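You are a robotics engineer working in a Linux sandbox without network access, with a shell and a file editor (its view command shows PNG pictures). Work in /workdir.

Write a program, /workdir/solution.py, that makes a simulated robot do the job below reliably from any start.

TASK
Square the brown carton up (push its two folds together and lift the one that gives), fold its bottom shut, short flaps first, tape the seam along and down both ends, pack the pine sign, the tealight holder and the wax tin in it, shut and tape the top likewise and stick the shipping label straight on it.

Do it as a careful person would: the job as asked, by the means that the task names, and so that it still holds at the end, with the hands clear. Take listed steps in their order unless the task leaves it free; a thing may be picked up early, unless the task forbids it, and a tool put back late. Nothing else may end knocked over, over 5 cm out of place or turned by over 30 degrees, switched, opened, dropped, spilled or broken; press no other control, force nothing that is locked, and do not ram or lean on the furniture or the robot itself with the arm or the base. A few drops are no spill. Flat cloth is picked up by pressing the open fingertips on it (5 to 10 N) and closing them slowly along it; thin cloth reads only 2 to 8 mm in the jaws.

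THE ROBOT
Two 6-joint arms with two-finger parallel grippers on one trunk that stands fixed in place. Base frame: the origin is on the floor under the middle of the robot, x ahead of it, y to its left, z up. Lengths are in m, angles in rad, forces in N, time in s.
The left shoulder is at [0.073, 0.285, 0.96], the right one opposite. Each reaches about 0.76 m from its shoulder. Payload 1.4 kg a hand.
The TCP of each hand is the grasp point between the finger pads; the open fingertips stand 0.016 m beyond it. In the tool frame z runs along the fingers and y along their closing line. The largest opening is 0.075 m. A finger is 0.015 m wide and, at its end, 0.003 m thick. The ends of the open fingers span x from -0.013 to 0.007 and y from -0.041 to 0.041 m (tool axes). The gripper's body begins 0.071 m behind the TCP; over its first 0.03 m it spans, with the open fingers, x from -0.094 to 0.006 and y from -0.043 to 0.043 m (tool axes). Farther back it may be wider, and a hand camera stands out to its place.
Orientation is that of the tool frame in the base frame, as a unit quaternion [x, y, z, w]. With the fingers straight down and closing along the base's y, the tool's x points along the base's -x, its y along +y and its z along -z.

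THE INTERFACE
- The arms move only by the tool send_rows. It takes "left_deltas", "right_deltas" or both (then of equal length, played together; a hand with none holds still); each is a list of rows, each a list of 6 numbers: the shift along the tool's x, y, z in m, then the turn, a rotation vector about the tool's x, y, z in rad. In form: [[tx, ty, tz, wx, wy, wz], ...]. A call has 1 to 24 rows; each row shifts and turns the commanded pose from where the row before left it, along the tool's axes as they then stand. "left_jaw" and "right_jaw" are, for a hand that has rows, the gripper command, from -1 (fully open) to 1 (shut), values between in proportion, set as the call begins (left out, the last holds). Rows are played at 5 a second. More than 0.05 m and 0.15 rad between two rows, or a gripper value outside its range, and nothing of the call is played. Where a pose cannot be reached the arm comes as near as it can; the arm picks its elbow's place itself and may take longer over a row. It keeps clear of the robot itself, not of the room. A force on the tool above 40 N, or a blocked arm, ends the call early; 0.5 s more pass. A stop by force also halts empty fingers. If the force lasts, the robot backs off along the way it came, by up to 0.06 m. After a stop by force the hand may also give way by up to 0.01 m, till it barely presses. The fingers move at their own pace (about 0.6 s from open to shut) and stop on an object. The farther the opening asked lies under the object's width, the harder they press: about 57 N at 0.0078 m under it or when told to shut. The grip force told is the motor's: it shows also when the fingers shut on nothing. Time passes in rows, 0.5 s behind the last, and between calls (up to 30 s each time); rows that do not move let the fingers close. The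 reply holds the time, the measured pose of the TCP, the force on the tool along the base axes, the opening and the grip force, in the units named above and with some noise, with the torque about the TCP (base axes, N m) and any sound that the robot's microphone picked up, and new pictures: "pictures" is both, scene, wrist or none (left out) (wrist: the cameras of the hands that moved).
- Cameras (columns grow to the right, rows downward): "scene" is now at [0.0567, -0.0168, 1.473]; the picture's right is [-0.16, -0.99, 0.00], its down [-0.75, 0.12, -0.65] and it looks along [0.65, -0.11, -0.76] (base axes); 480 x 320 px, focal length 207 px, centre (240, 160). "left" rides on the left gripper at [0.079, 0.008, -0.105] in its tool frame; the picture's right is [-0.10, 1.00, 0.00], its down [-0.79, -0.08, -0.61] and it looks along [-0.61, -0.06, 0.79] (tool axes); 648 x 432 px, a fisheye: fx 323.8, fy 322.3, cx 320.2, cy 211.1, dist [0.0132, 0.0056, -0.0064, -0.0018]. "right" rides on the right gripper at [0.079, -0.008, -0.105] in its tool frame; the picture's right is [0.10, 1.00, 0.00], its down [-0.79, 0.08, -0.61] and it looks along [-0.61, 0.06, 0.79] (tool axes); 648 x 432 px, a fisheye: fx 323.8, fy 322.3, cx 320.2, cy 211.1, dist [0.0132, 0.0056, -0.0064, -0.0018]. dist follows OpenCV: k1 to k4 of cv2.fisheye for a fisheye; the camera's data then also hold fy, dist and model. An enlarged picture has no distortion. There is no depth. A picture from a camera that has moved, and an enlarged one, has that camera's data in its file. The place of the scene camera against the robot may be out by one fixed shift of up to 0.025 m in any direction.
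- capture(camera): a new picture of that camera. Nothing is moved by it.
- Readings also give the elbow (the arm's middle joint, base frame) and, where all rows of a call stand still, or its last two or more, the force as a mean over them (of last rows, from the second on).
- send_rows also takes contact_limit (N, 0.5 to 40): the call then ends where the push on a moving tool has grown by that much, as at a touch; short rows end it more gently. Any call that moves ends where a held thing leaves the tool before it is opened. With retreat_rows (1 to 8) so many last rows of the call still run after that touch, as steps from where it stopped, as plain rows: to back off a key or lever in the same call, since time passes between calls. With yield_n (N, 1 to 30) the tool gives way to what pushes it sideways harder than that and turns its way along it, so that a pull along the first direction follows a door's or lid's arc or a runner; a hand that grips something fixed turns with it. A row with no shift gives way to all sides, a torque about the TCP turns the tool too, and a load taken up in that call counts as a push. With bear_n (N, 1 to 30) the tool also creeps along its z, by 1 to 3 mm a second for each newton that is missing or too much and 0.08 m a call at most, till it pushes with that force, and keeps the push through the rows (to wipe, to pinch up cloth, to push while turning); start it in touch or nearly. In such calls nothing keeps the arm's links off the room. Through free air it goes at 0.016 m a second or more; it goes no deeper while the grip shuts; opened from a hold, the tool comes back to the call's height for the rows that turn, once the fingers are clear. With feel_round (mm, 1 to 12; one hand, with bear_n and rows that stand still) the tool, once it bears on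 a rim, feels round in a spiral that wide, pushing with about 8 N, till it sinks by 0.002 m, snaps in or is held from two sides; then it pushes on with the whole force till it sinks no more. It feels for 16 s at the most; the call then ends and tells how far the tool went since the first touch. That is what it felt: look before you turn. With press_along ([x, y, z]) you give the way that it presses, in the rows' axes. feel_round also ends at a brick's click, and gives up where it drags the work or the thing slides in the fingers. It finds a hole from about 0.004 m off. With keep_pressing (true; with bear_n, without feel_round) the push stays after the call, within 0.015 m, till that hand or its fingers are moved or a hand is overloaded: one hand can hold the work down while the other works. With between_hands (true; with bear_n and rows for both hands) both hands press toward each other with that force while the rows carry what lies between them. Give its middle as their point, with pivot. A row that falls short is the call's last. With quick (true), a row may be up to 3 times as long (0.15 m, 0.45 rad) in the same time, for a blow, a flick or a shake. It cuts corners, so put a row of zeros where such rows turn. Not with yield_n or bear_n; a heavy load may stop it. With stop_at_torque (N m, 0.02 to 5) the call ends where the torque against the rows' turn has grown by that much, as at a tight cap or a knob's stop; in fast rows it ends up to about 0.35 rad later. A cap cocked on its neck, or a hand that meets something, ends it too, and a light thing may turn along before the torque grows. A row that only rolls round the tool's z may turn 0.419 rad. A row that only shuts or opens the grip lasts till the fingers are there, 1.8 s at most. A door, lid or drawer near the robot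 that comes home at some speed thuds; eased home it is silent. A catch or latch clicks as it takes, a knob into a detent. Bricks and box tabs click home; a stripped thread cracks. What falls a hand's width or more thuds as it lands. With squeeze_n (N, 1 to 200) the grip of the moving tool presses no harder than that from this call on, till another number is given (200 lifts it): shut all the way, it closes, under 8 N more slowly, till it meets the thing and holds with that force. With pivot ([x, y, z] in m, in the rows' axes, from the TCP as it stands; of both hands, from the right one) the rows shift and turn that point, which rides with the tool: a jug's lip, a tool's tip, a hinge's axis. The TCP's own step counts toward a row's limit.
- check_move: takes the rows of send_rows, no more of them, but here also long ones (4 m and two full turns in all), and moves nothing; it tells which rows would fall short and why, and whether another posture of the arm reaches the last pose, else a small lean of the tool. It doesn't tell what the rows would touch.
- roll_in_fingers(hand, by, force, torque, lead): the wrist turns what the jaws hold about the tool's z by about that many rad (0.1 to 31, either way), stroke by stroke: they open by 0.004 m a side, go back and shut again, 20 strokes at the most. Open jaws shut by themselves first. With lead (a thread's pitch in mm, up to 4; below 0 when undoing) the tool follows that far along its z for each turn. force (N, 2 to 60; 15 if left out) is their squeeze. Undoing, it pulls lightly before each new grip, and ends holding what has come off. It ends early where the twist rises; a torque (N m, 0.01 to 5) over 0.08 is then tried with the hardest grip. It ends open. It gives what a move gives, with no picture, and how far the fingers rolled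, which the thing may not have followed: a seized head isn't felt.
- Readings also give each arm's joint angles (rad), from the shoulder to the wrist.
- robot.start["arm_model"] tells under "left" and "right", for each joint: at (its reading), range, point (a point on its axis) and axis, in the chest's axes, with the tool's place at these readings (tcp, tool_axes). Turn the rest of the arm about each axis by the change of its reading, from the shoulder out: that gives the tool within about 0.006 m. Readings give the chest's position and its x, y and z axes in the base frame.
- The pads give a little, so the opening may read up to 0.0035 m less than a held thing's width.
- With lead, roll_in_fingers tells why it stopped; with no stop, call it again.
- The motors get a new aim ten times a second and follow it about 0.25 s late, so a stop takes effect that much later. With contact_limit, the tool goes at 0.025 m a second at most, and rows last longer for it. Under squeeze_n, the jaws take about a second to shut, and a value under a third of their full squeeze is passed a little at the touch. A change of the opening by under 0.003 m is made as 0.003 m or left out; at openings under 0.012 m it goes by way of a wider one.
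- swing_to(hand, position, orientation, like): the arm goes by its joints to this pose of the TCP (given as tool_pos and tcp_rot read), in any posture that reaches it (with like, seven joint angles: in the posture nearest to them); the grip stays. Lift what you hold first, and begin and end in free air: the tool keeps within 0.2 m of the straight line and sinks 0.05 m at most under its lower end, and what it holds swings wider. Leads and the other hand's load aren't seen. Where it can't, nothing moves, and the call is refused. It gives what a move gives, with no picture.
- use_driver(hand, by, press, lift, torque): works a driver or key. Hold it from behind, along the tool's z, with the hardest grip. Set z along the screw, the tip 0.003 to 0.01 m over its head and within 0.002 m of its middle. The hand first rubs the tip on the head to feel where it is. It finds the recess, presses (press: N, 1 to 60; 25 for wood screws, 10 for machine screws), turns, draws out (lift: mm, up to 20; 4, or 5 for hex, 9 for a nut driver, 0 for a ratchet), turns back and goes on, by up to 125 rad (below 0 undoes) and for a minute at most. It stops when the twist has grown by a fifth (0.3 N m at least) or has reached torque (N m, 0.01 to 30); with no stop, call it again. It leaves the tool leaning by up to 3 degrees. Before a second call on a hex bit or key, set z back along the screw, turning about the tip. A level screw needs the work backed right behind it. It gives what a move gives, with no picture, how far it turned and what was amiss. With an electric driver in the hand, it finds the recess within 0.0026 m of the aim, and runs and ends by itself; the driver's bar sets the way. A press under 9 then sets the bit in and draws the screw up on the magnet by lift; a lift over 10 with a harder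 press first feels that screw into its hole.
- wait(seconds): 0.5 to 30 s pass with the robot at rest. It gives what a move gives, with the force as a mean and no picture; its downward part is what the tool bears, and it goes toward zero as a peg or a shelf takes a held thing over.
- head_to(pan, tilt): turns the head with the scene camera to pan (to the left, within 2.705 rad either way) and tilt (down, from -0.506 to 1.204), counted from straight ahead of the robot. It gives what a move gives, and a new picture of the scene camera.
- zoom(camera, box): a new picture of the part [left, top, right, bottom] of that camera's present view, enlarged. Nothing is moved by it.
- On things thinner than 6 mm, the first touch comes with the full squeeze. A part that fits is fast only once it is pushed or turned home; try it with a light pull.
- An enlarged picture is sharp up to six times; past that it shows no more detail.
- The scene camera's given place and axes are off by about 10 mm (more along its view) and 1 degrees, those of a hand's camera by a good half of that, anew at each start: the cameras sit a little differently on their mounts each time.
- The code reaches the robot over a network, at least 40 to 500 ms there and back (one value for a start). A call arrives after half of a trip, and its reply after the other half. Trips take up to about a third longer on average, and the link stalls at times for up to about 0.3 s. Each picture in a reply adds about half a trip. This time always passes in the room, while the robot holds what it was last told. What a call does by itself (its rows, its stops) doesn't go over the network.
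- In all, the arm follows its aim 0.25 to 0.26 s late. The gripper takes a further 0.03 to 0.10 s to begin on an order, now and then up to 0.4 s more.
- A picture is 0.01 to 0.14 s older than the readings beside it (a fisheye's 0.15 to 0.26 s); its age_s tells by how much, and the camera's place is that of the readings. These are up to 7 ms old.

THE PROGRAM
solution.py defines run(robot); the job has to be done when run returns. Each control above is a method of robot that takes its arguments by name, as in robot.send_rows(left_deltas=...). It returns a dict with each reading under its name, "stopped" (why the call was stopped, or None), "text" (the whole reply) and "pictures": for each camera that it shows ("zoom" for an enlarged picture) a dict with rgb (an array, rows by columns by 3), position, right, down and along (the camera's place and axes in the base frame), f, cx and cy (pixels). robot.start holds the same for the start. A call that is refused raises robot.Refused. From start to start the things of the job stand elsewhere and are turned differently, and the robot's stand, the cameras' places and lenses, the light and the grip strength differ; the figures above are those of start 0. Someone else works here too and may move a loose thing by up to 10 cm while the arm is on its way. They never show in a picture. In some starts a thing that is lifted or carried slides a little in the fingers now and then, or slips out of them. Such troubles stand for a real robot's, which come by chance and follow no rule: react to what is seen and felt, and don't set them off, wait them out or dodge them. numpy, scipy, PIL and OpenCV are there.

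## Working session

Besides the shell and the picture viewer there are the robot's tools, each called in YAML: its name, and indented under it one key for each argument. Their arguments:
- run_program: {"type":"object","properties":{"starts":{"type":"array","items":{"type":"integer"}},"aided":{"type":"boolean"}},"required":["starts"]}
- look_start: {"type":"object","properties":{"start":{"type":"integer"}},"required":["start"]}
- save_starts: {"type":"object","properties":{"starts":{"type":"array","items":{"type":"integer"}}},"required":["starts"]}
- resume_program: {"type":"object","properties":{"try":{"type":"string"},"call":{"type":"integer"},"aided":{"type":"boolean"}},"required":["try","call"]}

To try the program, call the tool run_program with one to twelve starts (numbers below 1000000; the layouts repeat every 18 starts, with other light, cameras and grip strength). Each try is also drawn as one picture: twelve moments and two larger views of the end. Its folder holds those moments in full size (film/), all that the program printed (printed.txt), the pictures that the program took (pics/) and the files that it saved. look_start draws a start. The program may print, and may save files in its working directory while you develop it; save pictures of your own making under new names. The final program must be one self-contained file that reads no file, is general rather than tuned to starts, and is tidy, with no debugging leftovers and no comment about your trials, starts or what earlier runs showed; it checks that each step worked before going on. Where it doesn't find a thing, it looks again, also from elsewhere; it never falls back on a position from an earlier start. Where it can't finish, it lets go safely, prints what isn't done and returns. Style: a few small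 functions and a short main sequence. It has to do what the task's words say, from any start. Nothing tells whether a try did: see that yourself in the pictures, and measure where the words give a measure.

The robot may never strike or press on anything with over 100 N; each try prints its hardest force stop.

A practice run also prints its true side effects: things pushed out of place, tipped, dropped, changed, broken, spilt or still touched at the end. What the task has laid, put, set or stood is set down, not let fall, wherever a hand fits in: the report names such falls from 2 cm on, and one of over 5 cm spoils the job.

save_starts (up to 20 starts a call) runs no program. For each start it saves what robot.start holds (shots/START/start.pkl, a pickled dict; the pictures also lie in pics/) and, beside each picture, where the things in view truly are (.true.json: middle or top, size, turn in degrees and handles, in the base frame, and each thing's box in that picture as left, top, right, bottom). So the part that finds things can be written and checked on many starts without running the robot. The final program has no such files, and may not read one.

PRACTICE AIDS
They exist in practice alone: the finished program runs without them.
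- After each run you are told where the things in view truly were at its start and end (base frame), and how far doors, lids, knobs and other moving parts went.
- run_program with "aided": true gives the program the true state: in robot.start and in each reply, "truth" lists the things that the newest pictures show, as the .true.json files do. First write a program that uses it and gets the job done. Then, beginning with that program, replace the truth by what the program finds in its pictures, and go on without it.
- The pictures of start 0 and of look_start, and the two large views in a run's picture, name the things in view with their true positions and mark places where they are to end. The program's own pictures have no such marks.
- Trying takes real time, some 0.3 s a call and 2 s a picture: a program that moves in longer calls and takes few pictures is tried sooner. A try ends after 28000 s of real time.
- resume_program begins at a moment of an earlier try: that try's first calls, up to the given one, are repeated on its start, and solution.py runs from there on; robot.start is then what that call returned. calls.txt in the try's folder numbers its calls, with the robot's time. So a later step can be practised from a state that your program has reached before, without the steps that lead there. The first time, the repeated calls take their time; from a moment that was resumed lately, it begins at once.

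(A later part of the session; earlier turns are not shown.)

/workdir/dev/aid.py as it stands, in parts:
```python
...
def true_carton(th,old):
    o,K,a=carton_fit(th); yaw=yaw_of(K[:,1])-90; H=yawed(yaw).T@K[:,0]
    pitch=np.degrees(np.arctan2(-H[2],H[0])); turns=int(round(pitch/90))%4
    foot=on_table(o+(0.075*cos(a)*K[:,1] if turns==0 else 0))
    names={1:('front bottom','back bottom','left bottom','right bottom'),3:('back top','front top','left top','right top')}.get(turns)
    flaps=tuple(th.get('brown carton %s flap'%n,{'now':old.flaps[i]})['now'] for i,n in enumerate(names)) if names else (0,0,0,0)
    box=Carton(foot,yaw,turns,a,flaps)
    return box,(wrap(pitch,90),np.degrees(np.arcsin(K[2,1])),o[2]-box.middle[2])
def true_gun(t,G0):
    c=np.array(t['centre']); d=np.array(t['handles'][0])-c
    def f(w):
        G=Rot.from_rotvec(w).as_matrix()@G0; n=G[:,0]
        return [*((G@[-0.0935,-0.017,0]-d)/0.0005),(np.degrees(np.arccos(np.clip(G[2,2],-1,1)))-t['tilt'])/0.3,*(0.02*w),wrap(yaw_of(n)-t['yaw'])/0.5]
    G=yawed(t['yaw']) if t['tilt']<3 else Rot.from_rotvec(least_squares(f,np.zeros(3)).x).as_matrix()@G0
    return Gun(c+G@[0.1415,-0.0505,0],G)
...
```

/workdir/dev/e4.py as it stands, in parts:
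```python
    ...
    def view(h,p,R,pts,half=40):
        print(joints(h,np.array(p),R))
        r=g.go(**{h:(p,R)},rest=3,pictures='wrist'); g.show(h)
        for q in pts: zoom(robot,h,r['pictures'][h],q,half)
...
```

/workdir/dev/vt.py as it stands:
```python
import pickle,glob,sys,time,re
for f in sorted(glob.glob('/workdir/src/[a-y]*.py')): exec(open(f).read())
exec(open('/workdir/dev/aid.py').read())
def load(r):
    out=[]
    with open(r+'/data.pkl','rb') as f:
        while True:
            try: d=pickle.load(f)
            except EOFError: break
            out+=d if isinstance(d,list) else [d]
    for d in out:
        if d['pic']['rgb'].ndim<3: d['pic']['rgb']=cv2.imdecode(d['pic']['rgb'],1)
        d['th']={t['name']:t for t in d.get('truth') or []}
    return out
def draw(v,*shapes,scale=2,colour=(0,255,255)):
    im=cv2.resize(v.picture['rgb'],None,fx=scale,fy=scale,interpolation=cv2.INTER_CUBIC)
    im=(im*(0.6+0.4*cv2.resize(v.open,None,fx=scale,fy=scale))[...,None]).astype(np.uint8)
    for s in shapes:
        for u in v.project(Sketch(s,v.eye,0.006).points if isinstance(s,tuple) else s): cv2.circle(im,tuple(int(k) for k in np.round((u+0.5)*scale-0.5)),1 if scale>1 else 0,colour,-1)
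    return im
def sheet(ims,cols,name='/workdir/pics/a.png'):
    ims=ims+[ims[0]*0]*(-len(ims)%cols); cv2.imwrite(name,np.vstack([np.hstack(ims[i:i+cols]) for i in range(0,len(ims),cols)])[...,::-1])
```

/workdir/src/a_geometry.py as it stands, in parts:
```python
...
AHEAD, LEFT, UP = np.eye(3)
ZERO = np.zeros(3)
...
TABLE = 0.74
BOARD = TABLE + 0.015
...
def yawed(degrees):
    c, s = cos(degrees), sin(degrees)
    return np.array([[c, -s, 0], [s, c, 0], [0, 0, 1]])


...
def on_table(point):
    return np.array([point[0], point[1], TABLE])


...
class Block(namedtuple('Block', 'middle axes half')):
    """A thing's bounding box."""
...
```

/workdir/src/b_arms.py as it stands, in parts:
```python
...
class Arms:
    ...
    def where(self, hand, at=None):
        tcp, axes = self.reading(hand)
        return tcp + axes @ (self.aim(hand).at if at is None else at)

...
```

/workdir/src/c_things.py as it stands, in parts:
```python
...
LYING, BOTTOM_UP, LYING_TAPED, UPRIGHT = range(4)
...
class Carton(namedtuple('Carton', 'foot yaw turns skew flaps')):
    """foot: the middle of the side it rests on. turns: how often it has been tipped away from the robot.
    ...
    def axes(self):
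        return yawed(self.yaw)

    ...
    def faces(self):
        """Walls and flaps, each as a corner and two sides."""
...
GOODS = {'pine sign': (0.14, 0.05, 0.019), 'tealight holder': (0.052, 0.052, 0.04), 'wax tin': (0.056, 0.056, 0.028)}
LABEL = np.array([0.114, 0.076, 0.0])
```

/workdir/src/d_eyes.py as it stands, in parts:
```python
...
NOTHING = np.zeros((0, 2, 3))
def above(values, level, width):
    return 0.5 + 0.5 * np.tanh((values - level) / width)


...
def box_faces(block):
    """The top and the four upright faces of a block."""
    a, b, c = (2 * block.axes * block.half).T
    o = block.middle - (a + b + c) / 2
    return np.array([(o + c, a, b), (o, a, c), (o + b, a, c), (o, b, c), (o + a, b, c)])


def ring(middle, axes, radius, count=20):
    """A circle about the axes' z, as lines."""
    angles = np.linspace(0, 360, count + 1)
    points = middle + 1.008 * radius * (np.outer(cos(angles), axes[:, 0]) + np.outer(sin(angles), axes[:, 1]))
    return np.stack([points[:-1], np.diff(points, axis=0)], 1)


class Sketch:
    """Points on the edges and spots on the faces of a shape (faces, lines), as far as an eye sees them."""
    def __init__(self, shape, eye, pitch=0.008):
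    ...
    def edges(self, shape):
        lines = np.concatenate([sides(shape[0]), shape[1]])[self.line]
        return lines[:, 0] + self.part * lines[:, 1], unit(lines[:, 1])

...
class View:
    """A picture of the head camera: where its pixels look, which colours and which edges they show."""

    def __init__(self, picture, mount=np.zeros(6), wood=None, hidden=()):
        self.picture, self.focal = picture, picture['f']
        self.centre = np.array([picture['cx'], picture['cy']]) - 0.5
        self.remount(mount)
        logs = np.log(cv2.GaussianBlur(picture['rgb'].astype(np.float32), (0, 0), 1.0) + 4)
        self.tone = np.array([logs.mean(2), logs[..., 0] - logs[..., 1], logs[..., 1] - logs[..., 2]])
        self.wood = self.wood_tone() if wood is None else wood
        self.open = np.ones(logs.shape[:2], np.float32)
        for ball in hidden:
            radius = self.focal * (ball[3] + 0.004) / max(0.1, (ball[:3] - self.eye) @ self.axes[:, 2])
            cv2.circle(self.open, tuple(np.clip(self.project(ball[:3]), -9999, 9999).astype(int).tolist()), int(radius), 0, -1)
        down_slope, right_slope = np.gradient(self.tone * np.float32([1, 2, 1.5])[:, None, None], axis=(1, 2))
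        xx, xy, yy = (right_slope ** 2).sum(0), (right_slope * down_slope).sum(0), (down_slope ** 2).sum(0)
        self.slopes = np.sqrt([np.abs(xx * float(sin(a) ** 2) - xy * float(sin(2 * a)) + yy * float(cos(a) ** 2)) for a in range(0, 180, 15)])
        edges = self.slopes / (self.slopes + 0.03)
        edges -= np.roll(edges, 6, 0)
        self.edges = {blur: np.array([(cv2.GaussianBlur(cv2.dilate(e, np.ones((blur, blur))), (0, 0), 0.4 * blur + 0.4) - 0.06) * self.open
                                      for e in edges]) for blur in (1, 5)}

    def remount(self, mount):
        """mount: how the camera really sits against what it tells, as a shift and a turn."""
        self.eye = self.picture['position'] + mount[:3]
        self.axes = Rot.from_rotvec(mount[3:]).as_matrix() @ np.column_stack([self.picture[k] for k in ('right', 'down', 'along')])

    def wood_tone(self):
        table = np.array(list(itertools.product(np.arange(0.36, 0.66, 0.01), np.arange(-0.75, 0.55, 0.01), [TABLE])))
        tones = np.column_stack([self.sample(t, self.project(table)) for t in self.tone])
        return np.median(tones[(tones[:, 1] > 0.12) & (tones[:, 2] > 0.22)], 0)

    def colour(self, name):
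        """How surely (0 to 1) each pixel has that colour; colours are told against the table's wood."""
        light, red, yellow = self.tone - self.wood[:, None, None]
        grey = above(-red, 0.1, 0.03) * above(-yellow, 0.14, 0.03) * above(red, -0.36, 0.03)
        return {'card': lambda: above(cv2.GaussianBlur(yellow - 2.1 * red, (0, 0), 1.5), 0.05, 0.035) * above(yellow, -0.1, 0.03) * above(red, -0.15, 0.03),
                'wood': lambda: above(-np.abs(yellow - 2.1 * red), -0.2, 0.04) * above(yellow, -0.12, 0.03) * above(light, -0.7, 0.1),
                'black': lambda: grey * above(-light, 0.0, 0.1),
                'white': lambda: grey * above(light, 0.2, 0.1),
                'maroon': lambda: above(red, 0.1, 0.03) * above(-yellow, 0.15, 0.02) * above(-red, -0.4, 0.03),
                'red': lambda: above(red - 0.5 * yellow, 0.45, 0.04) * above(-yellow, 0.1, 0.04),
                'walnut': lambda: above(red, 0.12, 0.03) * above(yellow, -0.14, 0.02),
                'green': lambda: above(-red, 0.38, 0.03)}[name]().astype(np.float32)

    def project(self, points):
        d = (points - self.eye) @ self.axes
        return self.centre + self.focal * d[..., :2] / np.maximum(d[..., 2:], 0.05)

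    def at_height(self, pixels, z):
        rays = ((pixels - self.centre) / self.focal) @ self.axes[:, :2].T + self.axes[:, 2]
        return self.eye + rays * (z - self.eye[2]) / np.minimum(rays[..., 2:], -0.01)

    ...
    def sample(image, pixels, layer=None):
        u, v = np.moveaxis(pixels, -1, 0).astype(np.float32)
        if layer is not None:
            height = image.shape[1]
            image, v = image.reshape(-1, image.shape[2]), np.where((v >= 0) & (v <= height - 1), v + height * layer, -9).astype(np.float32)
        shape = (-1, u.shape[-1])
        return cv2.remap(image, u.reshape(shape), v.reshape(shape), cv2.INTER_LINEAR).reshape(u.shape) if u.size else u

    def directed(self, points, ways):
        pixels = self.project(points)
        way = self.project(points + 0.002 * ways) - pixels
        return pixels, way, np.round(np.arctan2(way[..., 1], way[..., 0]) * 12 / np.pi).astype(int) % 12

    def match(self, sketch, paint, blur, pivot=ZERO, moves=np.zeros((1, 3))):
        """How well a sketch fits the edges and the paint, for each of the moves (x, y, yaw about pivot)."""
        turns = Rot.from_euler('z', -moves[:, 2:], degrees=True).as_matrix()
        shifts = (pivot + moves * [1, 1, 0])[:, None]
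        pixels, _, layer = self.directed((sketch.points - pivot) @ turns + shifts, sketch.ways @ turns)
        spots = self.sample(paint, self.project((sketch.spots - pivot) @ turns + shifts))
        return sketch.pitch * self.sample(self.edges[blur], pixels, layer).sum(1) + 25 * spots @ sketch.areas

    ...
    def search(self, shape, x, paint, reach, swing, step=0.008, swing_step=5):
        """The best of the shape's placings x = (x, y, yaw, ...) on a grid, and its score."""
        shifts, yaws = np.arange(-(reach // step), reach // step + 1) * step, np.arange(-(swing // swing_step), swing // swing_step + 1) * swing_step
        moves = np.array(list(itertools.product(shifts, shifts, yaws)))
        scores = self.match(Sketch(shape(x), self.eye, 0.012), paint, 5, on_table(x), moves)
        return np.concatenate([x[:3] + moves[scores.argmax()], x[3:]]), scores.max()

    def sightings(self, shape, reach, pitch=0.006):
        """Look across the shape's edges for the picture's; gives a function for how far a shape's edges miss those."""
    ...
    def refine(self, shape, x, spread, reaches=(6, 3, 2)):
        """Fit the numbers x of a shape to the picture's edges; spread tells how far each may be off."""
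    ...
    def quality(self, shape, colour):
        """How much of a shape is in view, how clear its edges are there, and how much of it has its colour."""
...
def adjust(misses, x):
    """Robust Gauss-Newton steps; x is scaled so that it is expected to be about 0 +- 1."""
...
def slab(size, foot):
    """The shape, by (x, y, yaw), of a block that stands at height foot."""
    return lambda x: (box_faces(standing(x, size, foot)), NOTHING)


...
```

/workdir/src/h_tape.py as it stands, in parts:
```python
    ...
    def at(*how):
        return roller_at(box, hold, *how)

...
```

View /workdir/pics/a.png

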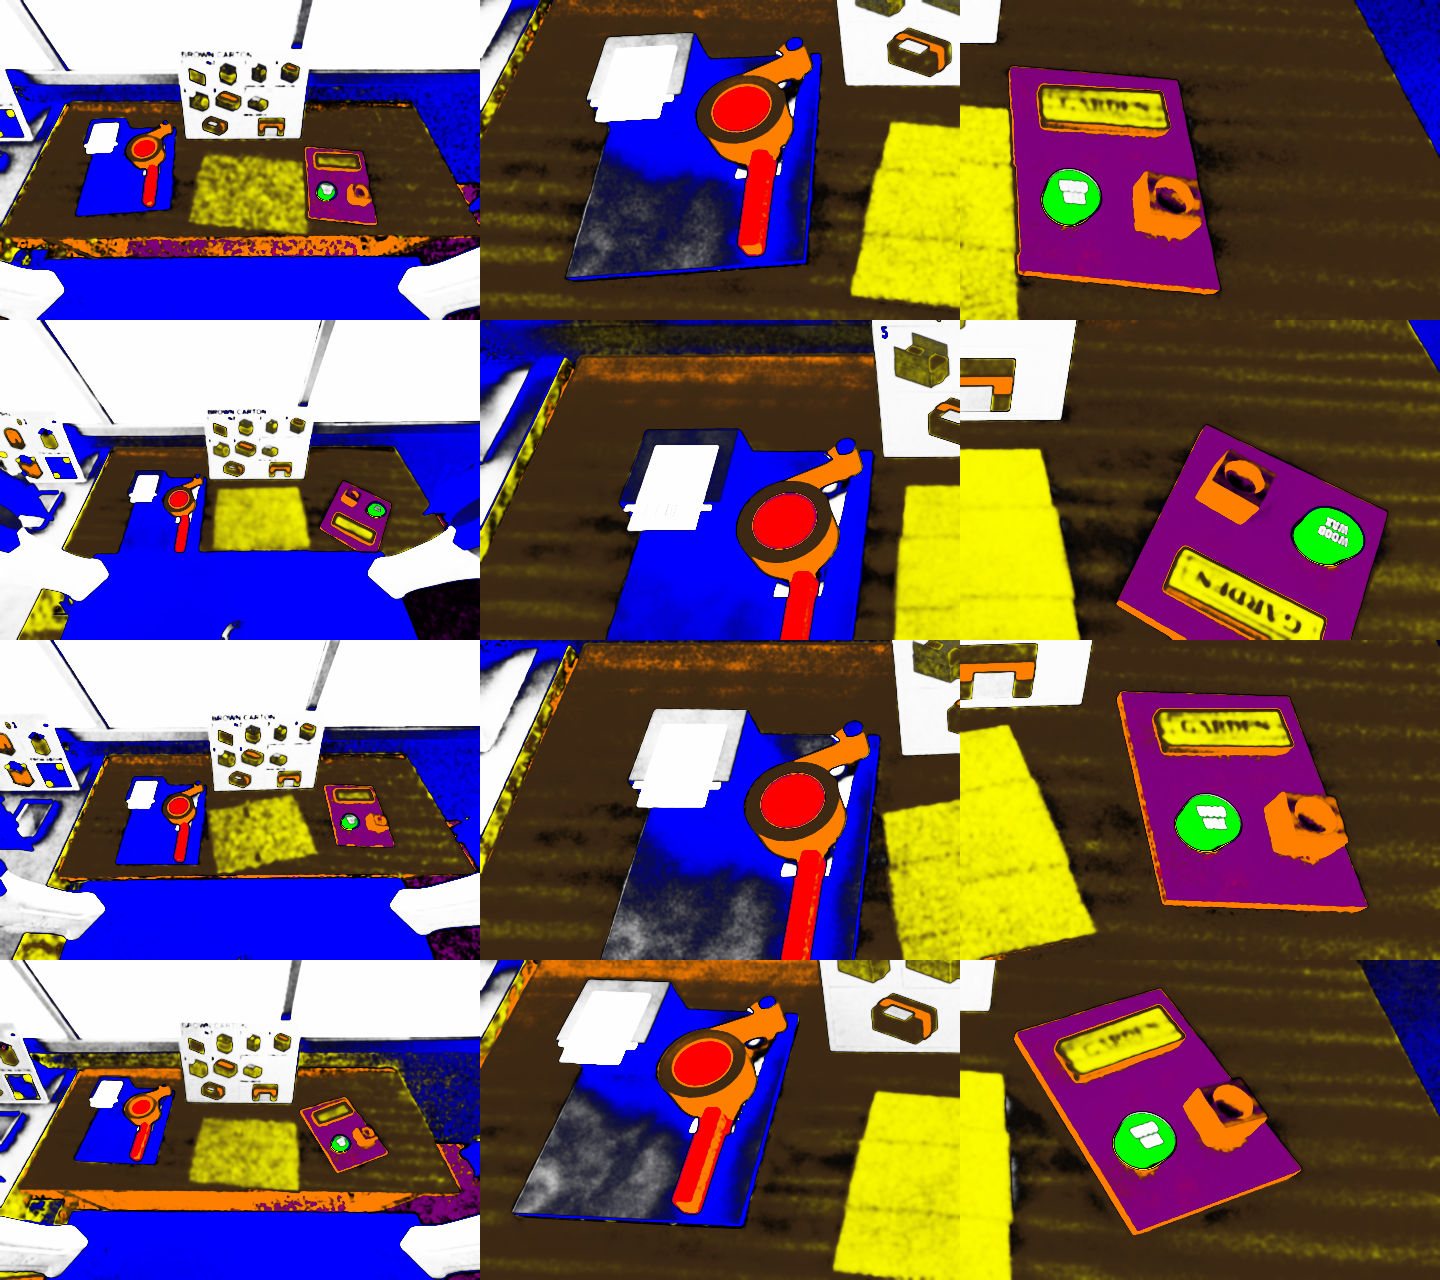

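```bash
cd /workdir; python3 - <<'E'
s=open('src/d_eyes.py').read()
s=s.replace("def __init__(self, picture, mount=np.zeros(6), wood=None, hidden=()):","def __init__(self, picture, mount=np.zeros(6), whole=None, hidden=()):")
s=s.replace("self.wood = self.wood_tone() if wood is None else wood","self.wood = self.wood_tone() if whole is None else whole.wood + self.tone_against(whole)")
s=s.replace("""        tones = np.column_stack([self.sample(t, self.project(table)) for t in self.tone])
        return np.median(tones[(tones[:, 1] > 0.12) & (tones[:, 2] > 0.22)], 0)
""","""        tones = self.tones(table)
        return np.median(tones[(tones[:, 1] > 0.12) & (tones[:, 2] > 0.22)], 0)

    def tones(self, points):
        return np.column_stack([self.sample(tone, self.project(points)) for tone in self.tone])

    def tone_against(self, whole):
        \"\"\"By how much this picture is lighter and tinted, where it shows the same as the first one.\"\"\"
        points = self.at_height(np.array(list(itertools.product(range(8, 480, 16), range(8, 320, 16)))), TABLE)
        changes = self.tones(points) - whole.tones(points)
        changes = changes[(np.abs(changes[:, 1:]).max(1) < 0.08) & (np.abs(whole.tones(points)[:, 0] - whole.wood[0]) < 0.6)]
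        return np.median(changes, 0) if len(changes) > 20 else ZERO
""")
s=s.replace("""                'black': lambda: grey * above(-light, 0.0, 0.1),
                'white': lambda: grey * above(light, 0.2, 0.1),
""","""                'grey': lambda: grey,
                'black': lambda: grey * above(-light, -0.1, 0.1),
                'white': lambda: grey * above(light, 0.45, 0.1),
""")
s+='''BLACK_BOARD, RED_BOARD = (0.33, 0.28, 0.015), (0.2, 0.26, 0.015)
LABEL_HEIGHT = BOARD + 0.075


def carton_shape(box):
    """The carton's shape by (x, y, yaw, skew, four flaps)."""
    return lambda x: (carton_of(box, x).faces(), NOTHING)


def carton_of(box, x):
    return box._replace(foot=on_table(x), yaw=x[2], skew=x[3], flaps=tuple(x[4:]))


def fit_carton(view, box, reach=0.024, swing=10):
    """The carton near a guess, and the score of that fit."""
    shape, paint = carton_shape(box), view.paint('card')

    def varied(x, index, values):
        return [np.concatenate([x[:index], [value], x[index + 1:]]) for value in values]

    x, score = view.search(shape, np.array([*box.foot[:2], box.yaw, box.skew, *box.flaps]), paint, reach, swing, max(0.008, reach / 8))
    if box.turns == LYING:
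        tries = varied(x, 3, [skew for skew in (2, 8, 15, 24, 34, 45, 56, 66, 75, 83, 90, 98) if reach > 0.05 or abs(skew - box.skew) < 30])
        x, score = max((view.search(shape, t, paint, 0.016, 0) for t in tries), key=lambda found: found[1])
    elif box.turns != LYING_TAPED:
        for index in range(4, 8):
            tries = varied(x, index, (-12, 0, 12, 25, 40, 55, 70, 80, 90, 100, 112))
            x = max(tries, key=lambda t: view.match(Sketch(shape(t), view.eye, 0.012), paint, 5)[0])
    x, score = view.search(shape, x, paint, 0.008, 4, 0.004, 2)
    loose = [box.turns in (LYING, BOTTOM_UP)] + [box.turns in (BOTTOM_UP, UPRIGHT)] * 4
    return carton_of(box, view.refine(shape, x, [0.01, 0.01, 3, *np.where(loose, 4, 1e-3)])), score


def fit_slab(view, size, foot, colour, near, yaw, swing, reach=0.04):
    """(x, y, yaw) of a block of a known size and colour."""
    shape, paint = slab(size, foot), view.paint(colour)
    x = view.search(shape, np.array([*near[:2], yaw]), paint, reach, swing)[0]
    return view.refine(shape, view.search(shape, x, paint, 0.006, 4, 0.003, 2)[0], [0.01, 0.01, 3])


'''
open('src/d_eyes.py','w').write(s)
E
cat >> dev/vt.py <<'E'
def truth_shapes(D):
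    th={}
    for d in D[:5]: th.update(d['th'])
    box=true_carton(th,Carton(ZERO,0,0,2,(0,0,0,0)))[0]; t=th['shipping label']; lab=[*t['centre'][:2],t['yaw']+90]
    bb=[*(np.array(t['centre'])+yawed(lab[2])@[-0.065,-0.072,0])[:2],lab[2]]
    out=[('carton',carton_shape(box),[*box.foot[:2],box.yaw,box.skew,0,0,0,0],'card'),('gun',slab(LABEL,LABEL_HEIGHT),lab,'white'),('gun',slab(BLACK_BOARD,TABLE),bb,'grey')]
    if 'red work board' in th: t=th['red work board']; out.append(('goods',slab(RED_BOARD,TABLE),[*t['centre'][:2],t['yaw']],'maroon'))
    return th,out
E
cat > dev/t2.py <<'E'
exec(open('/workdir/dev/vt.py').read())
ims=[]; M={}
for r in sorted(glob.glob('runs/064*')):
    D=load(r); v0=View(D[0]['pic']); th,S=truth_shapes(D); V={d['tag']:View(d['pic'],whole=v0) for d in D[1:5]}
    t0=time.time(); fits=[]
    for tag,shape,x,col in S:
        v=V[tag]; y=v.search(shape,np.array(x),v.paint(col),0.064,5)[0]
        y=v.search(shape,y,v.paint(col),0.006,4,0.003,2)[0]; y=v.refine(shape,y,[0.01,0.01,3]+[1e-3]*(len(x)-3)); fits.append(y)
    sp=np.array([0.02]*3+[0.02]*3); m=np.zeros(6)
    ms=[V[tag].sightings(shape(y),4) for (tag,shape,x,col),y in zip(S,fits)]
    def res(m):
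        for v in V.values(): v.remount(m*sp)
        return np.concatenate([f(shape(np.array(x))) for f,(tag,shape,x,col) in zip(ms,S)])
    m=least_squares(res,m).x
    for reach in (4,2,2):
        res(m); ms=[V[tag].sightings(shape(np.array(x)),reach) for (tag,shape,x,col) in S]; m=adjust(res,m)
    e=res(m); v0.remount(m*sp); M[r]=m*sp
    print(r,(m*sp)[:3]*1000,np.degrees((m*sp)[3:]),'rms %.2f'%e.std(),'%.1fs'%(time.time()-t0),[np.round(V[tag].quality(shape(np.array(x)),col),2) for tag,shape,x,col in S])
    line=lambda x:(np.zeros((0,3,3)),np.array([[[x[0],-0.22,0.893],[x[1],0.44,0]]]))
    xs=np.arange(0.12,0.18,0.001); sc=[]
    for x in xs:
        P=np.array([[x,y,0.893] for y in np.arange(-0.22,0.22,0.01)]); px,_,l=v0.directed(P,P*0+LEFT); sc.append(v0.sample(v0.edges[1],px,l).mean())
    print('   plate',xs[np.argmax(sc)].round(3),max(sc))
    if r[-1] in '3':
        for k in V: ims.append(draw(V[k],*[shape(np.array(x)) for tag,shape,x,col in S if tag==k]))
pickle.dump(M,open('dev/mounts.pkl','wb')); sheet(ims,2)
E
python3 dev/t2.py
```

```text
<string>:35: RuntimeWarning: invalid value encountered in divide
<string>:138: RuntimeWarning: invalid value encountered in cast
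<string>:36: RuntimeWarning: invalid value encountered in cast
Traceback (most recent call last):
  File "/workdir/dev/t2.py", line 8, in <module>
    y=v.search(shape,y,v.paint(col),0.006,4,0.003,2)[0]; y=v.refine(shape,y,[0.01,0.01,3]+[1e-3]*(len(x)-3)); fits.append(y)
                                                           ~~~~~~~~^^^^^^^^^^^^^^^^^^^^^^^^^^^^^^^^^^^^^^^^^
  File "<string>", line 174, in refine
  File "<string>", line 160, in sightings
  File "<string>", line 37, in __init__
ValueError: repeats may not contain negative values.
```

View /workdir/pics/a.png

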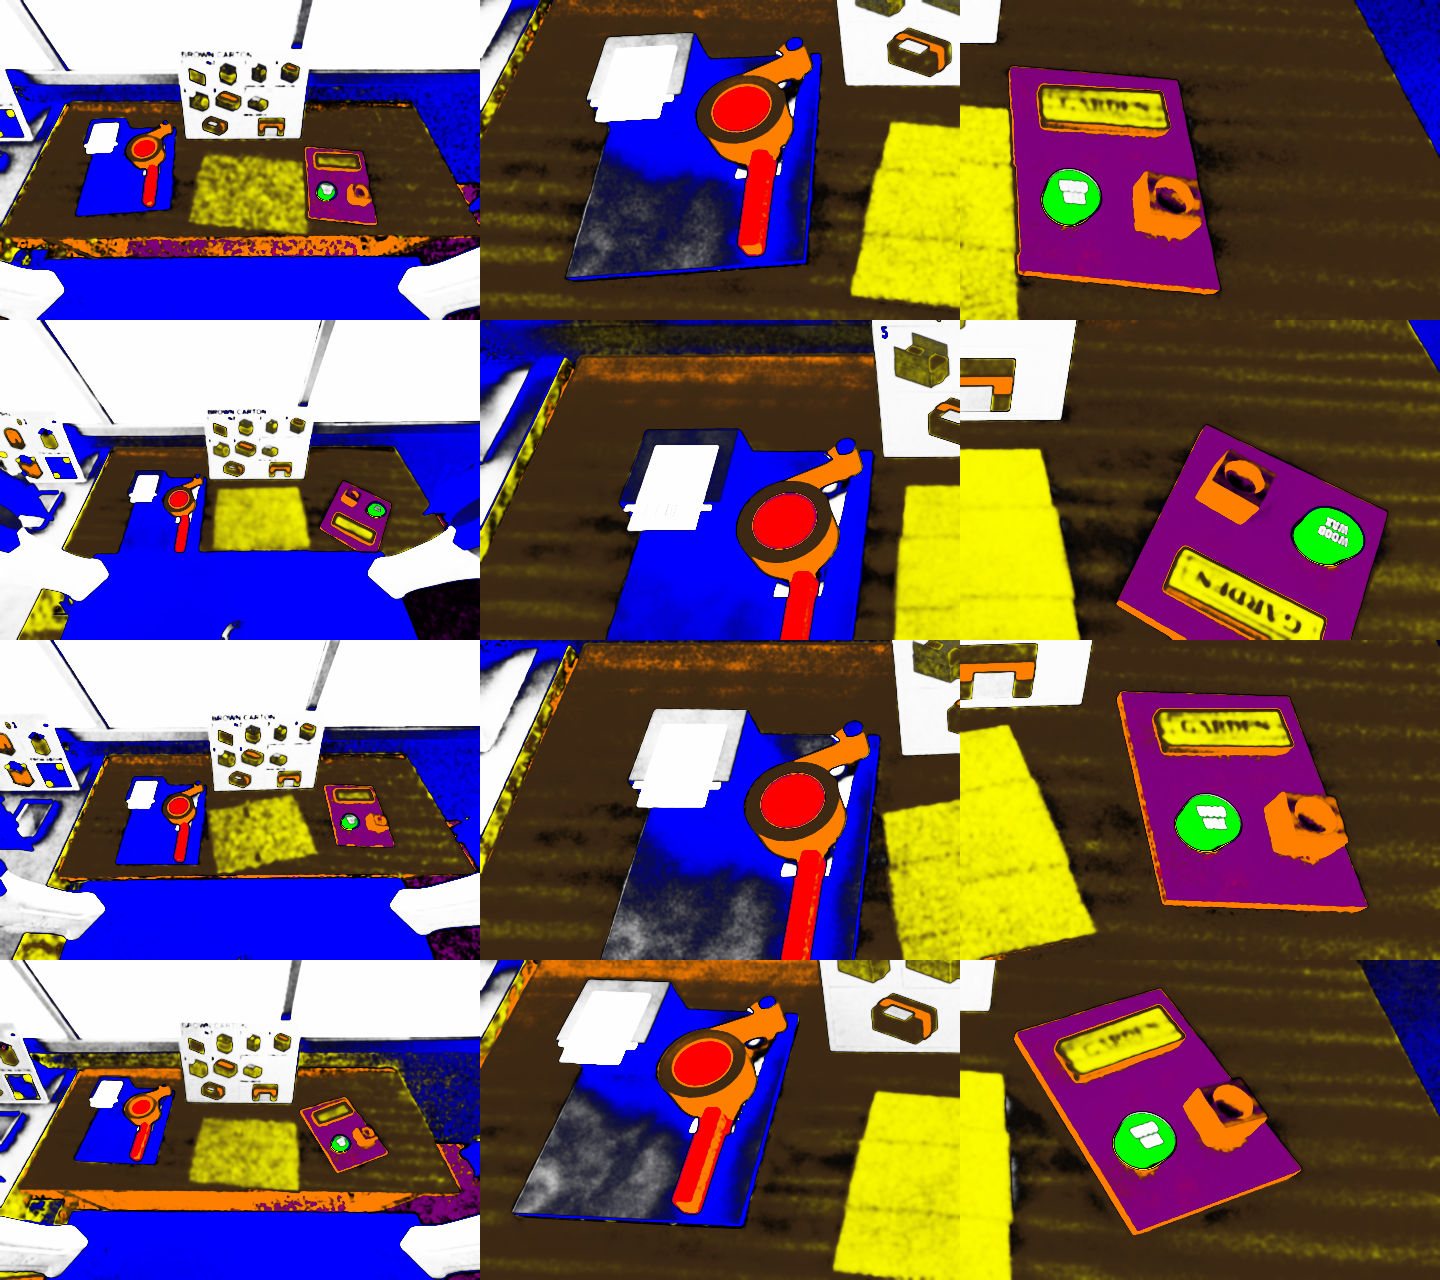

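```bash
cd /workdir; sed -i 's/^LABEL = np.array(\[0.114, 0.076, 0.0\])/LABEL = (0.114, 0.076, 0.0002)/' src/c_things.py; python3 dev/t2.py
```

```text
runs/064_start0 [ 13.318   8.613 -11.234] [ 0.346 -0.421  0.463] rms 0.28 0.2s [array([1.  , 0.29, 0.84]), array([1.  , 0.43, 0.94]), array([1.  , 0.36, 0.7 ]), array([1.  , 0.37, 0.54])]
   plate 0.157 0.577214
runs/064_start11 [  -0.301 -120.425   -9.569] [ 5.211 -0.709  2.551] rms 0.24 0.2s [array([ 0.71, -0.05,  0.37]), array([1.  , 0.06, 0.85]), array([1.  , 0.09, 0.69]), array([1.  , 0.12, 0.64])]
   plate 0.159 0.26094297
runs/064_start14 [-14.758  -5.634   1.027] [ 0.233 -0.267 -0.136] rms 0.27 0.2s [array([1.  , 0.3 , 0.84]), array([1.  , 0.52, 0.96]), array([0.57, 0.25, 0.67]), array([0.74, 0.44, 0.58])]
   plate 0.155 0.421893
runs/064_start17 [111.583  -9.311  44.228] [1.112 8.672 0.121] rms 0.24 0.3s [array([ 0.9 , -0.04,  0.55]), array([1.  , 0.14, 0.83]), array([0.64, 0.11, 0.71]), array([1.  , 0.2 , 0.64])]
   plate 0.179 0.18685605
runs/064_start3 [98.224 71.564 37.575] [-3.142  6.369 -0.843] rms 0.25 0.3s [array([ 0.93, -0.07,  0.6 ]), array([1.  , 0.08, 0.76]), array([1.  , 0.17, 0.73]), array([1.  , 0.21, 0.55])]
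   plate 0.179 0.38046172
runs/064_start4 [-8.155  5.123 -4.781] [-0.217 -1.281  0.495] rms 0.28 0.2s [array([1.  , 0.25, 0.5 ]), array([1.  , 0.37, 0.91]), array([1.  , 0.3 , 0.72]), array([1.  , 0.41, 0.61])]
   plate 0.156 0.48075512
```

```bash
cd /workdir; cat > dev/t3.py <<'E'
exec(open('/workdir/dev/vt.py').read())
for r in ['runs/064_start11','runs/064_start3']:
    D=load(r); th,S=truth_shapes(D); print([np.round(s[2],3) for s in S]); print(th['brown carton inside'])
    for d in D[:5]: print(d['tag'],[n[6:] for n in d['th'] if 'wall' in n], d['th'].get('brown carton inside',{}).get('top'))
E
python3 dev/t3.py
```

```text
[array([  0.443,  -0.161, -95.45 ,  90.038,   0.   ,   0.   ,   0.   ,   0.   ]), array([0.54 , 0.426, 4.   ]), array([0.48, 0.35, 4.  ]), array([  0.418,  -0.336, -96.   ])]
{'name': 'brown carton inside', 'top': [0.356, 0.029, 0.818], 'size': [0.198, 0.138], 'yaw': -97.0}
all [] [0.356, 0.029, 0.818]
carton [] [0.356, 0.029, 0.818]
gun [] [0.356, 0.029, 0.818]
goods [] [0.356, 0.029, 0.818]
carton [] [0.356, 0.029, 0.818]
[array([ 0.4  ,  0.013,  0.   , 80.214,  0.   ,  0.   ,  0.   ,  0.   ]), array([ 0.569,  0.495, -3.   ]), array([ 0.5  ,  0.427, -3.   ]), array([  0.463,  -0.359, -70.   ])]
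{'name': 'brown carton inside', 'top': [0.348, 0.069, 0.818], 'size': [0.198, 0.138], 'yaw': -96.0}
all [] [0.348, 0.069, 0.818]
carton [] [0.348, 0.069, 0.818]
gun [] [0.348, 0.069, 0.818]
goods [] [0.348, 0.069, 0.818]
carton [] [0.348, 0.069, 0.818]
```

```bash
cd /workdir; python3 - <<'E'
s=open('dev/vt.py').read()
s=s.replace("box=true_carton(th,Carton(ZERO,0,0,2,(0,0,0,0)))[0];","t=th['brown carton inside']; box=Carton(on_table(t['top'])+0.045*yawed(t['yaw']+90)[:,0],t['yaw']+90,0,2,(0,0,0,0));")
open('dev/vt.py','w').write(s)
E
python3 dev/t2.py
```

```text
runs/064_start0 [ 13.297   7.694 -11.11 ] [ 0.387 -0.42   0.481] rms 0.28 0.2s [array([1.  , 0.29, 0.84]), array([1.  , 0.43, 0.94]), array([1.  , 0.36, 0.7 ]), array([1.  , 0.37, 0.54])]
   plate 0.157 0.5777498
runs/064_start11 [  0.449 -11.257   7.64 ] [-0.263  0.173 -0.278] rms 0.26 0.2s [array([1.  , 0.21, 0.66]), array([1.  , 0.42, 0.99]), array([1.  , 0.29, 0.72]), array([1.  , 0.37, 0.68])]
   plate 0.157 0.4106518
runs/064_start14 [-14.857  -5.42    0.936] [ 0.223 -0.272 -0.14 ] rms 0.27 0.2s [array([1.  , 0.3 , 0.84]), array([1.  , 0.52, 0.96]), array([0.57, 0.24, 0.67]), array([0.74, 0.44, 0.58])]
   plate 0.155 0.42188886
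runs/064_start17 [  8.331  16.454 -10.343] [-0.091  0.849 -0.537] rms 0.28 0.2s [array([1.  , 0.22, 0.78]), array([1.  , 0.47, 0.95]), array([0.65, 0.23, 0.73]), array([1.  , 0.37, 0.66])]
   plate 0.169 0.44324818
runs/064_start3 [11.482  0.208 -3.874] [0.546 0.047 0.403] rms 0.27 0.2s [array([1.  , 0.23, 0.81]), array([1.  , 0.43, 1.  ]), array([1.  , 0.35, 0.7 ]), array([1.  , 0.37, 0.6 ])]
   plate 0.156 0.48157036
runs/064_start4 [-8.386  3.992 -4.492] [-0.163 -1.283  0.522] rms 0.28 0.2s [array([1.  , 0.26, 0.5 ]), array([1.  , 0.37, 0.91]), array([1.  , 0.31, 0.72]), array([1.  , 0.41, 0.6 ])]
   plate 0.156 0.4799101
```

View /workdir/pics/a.png

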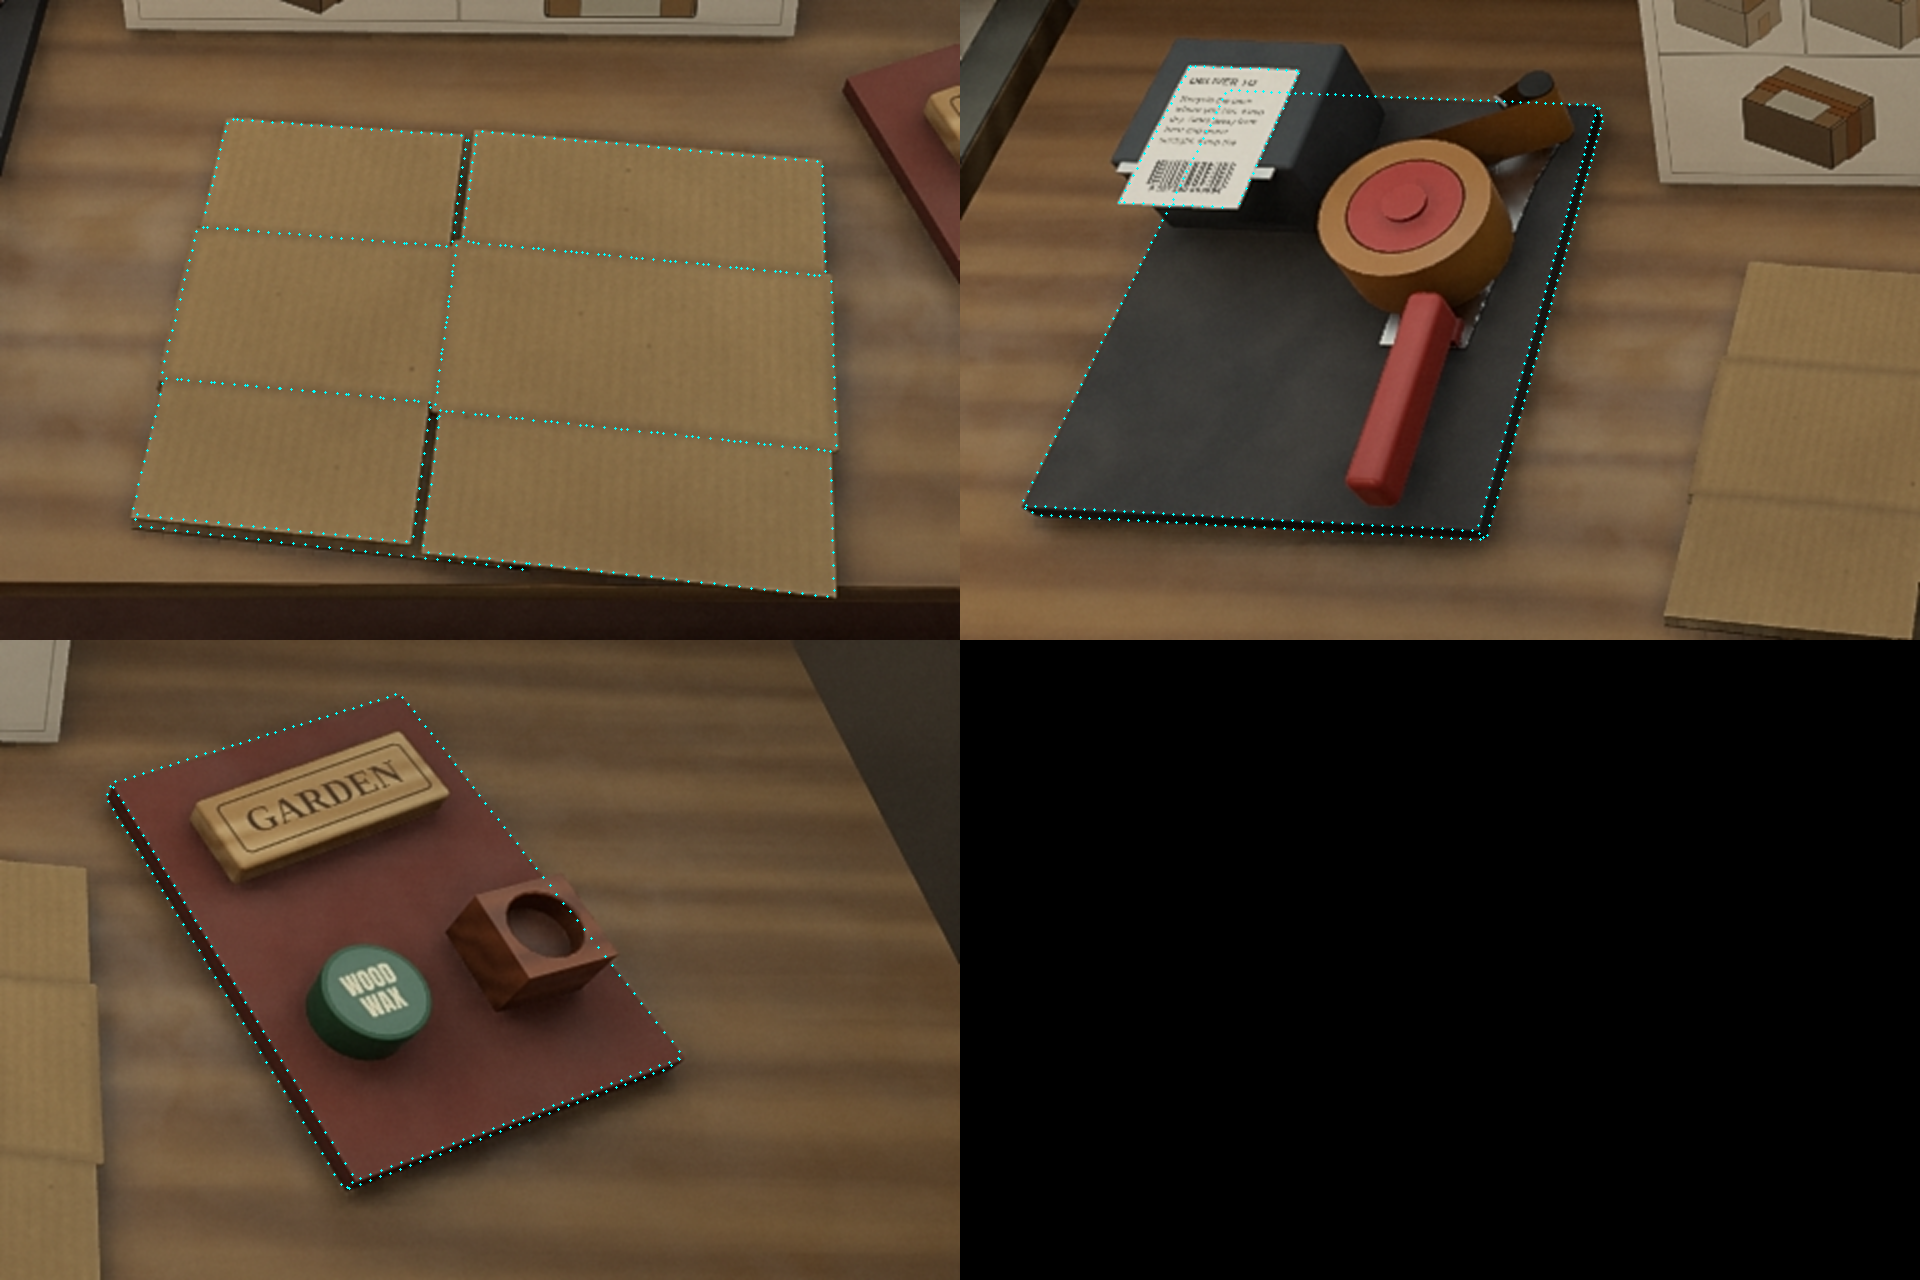

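```bash
cd /workdir; cat > dev/t3.py <<'E'
exec(open('/workdir/dev/vt.py').read())
M=pickle.load(open('dev/mounts.pkl','rb')); ims=[]
def gshape(gun,p):
    hy,hw,hz,x0,x1,rx,ry,rr,rz,hr,cr,cz,orad,oz=p; A=gun.axes; at=lambda *v:gun.roller+A@v
    f=box_faces(Block(at((x0+x1)/2,hy,0),A,np.array([(x0-x1)/2,hw,hz])))
    return f,np.concatenate([ring(at(rx,ry,rz),A,rr),ring(at(rx,ry,rz+0.001),A,hr),ring(at(rx,ry,cz),A,cr,12),ring(at(0,0,oz),A,orad,12)])
p0=np.array([0.0335,0.011,0.016,-0.165,-0.295,-0.1105,0.058,0.055,0.024,0.038,0.013,0.029,0.012,0.027])
for r in sorted(M):
    D=load(r); v0=View(D[0]['pic'],M[r]); th,_=truth_shapes(D); v=View(D[2]['pic'],M[r],v0)
    if 'red tape gun' not in th: continue
    gun=true_gun(th['red tape gun'],np.eye(3)); p=v.refine(lambda p:gshape(gun,p),p0,[0.003]*14,(4,3,2)); print(r[-7:],(p*1000).round(1))
    u=v.project(gun.roller+gun.axes@[-0.14,0.04,0.01])*3; ims.append(cv2.getRectSubPix(draw(v,gshape(gun,p0),scale=3),(450,760),(float(u[0]),float(u[1]))))
    v=View(D[3]['pic'],M[r],v0); t=th['tealight holder']; c=np.array([*t['centre'][:2],0.795])
    print('   hole',v.refine(lambda p:(np.zeros((0,3,3)),ring(c+[p[0],p[1],0],np.eye(3),p[2])),[0,0,0.02],[0.003]*3)*1000)
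sheet(ims[:3],3)
E
python3 dev/t3.py
```

```text
start11 [  32.4    9.8   17.9 -166.9 -295.1 -108.1   59.5   53.2   26.4   37.    14.4   28.8   11.9   27.6]
   hole [ 1.311 -0.098 20.368]
start14 [  31.9    9.4   17.9 -166.2 -295.  -108.    59.6   53.4   25.4   36.9   14.    29.3   11.5   27.7]
   hole [ 0.06   0.429 20.467]
start17 [  33.6   10.4   18.2 -167.1 -295.  -108.3   59.2   53.2   26.2   37.8   14.7   28.4   11.6   27.3]
   hole [ 0.431  0.887 20.368]
_start3 [  34.1   10.6   18.6 -167.4 -294.7 -108.3   59.5   53.4   26.3   37.6   15.6   29.1   11.4   27.5]
   hole [-0.127 -0.31  20.63 ]
```

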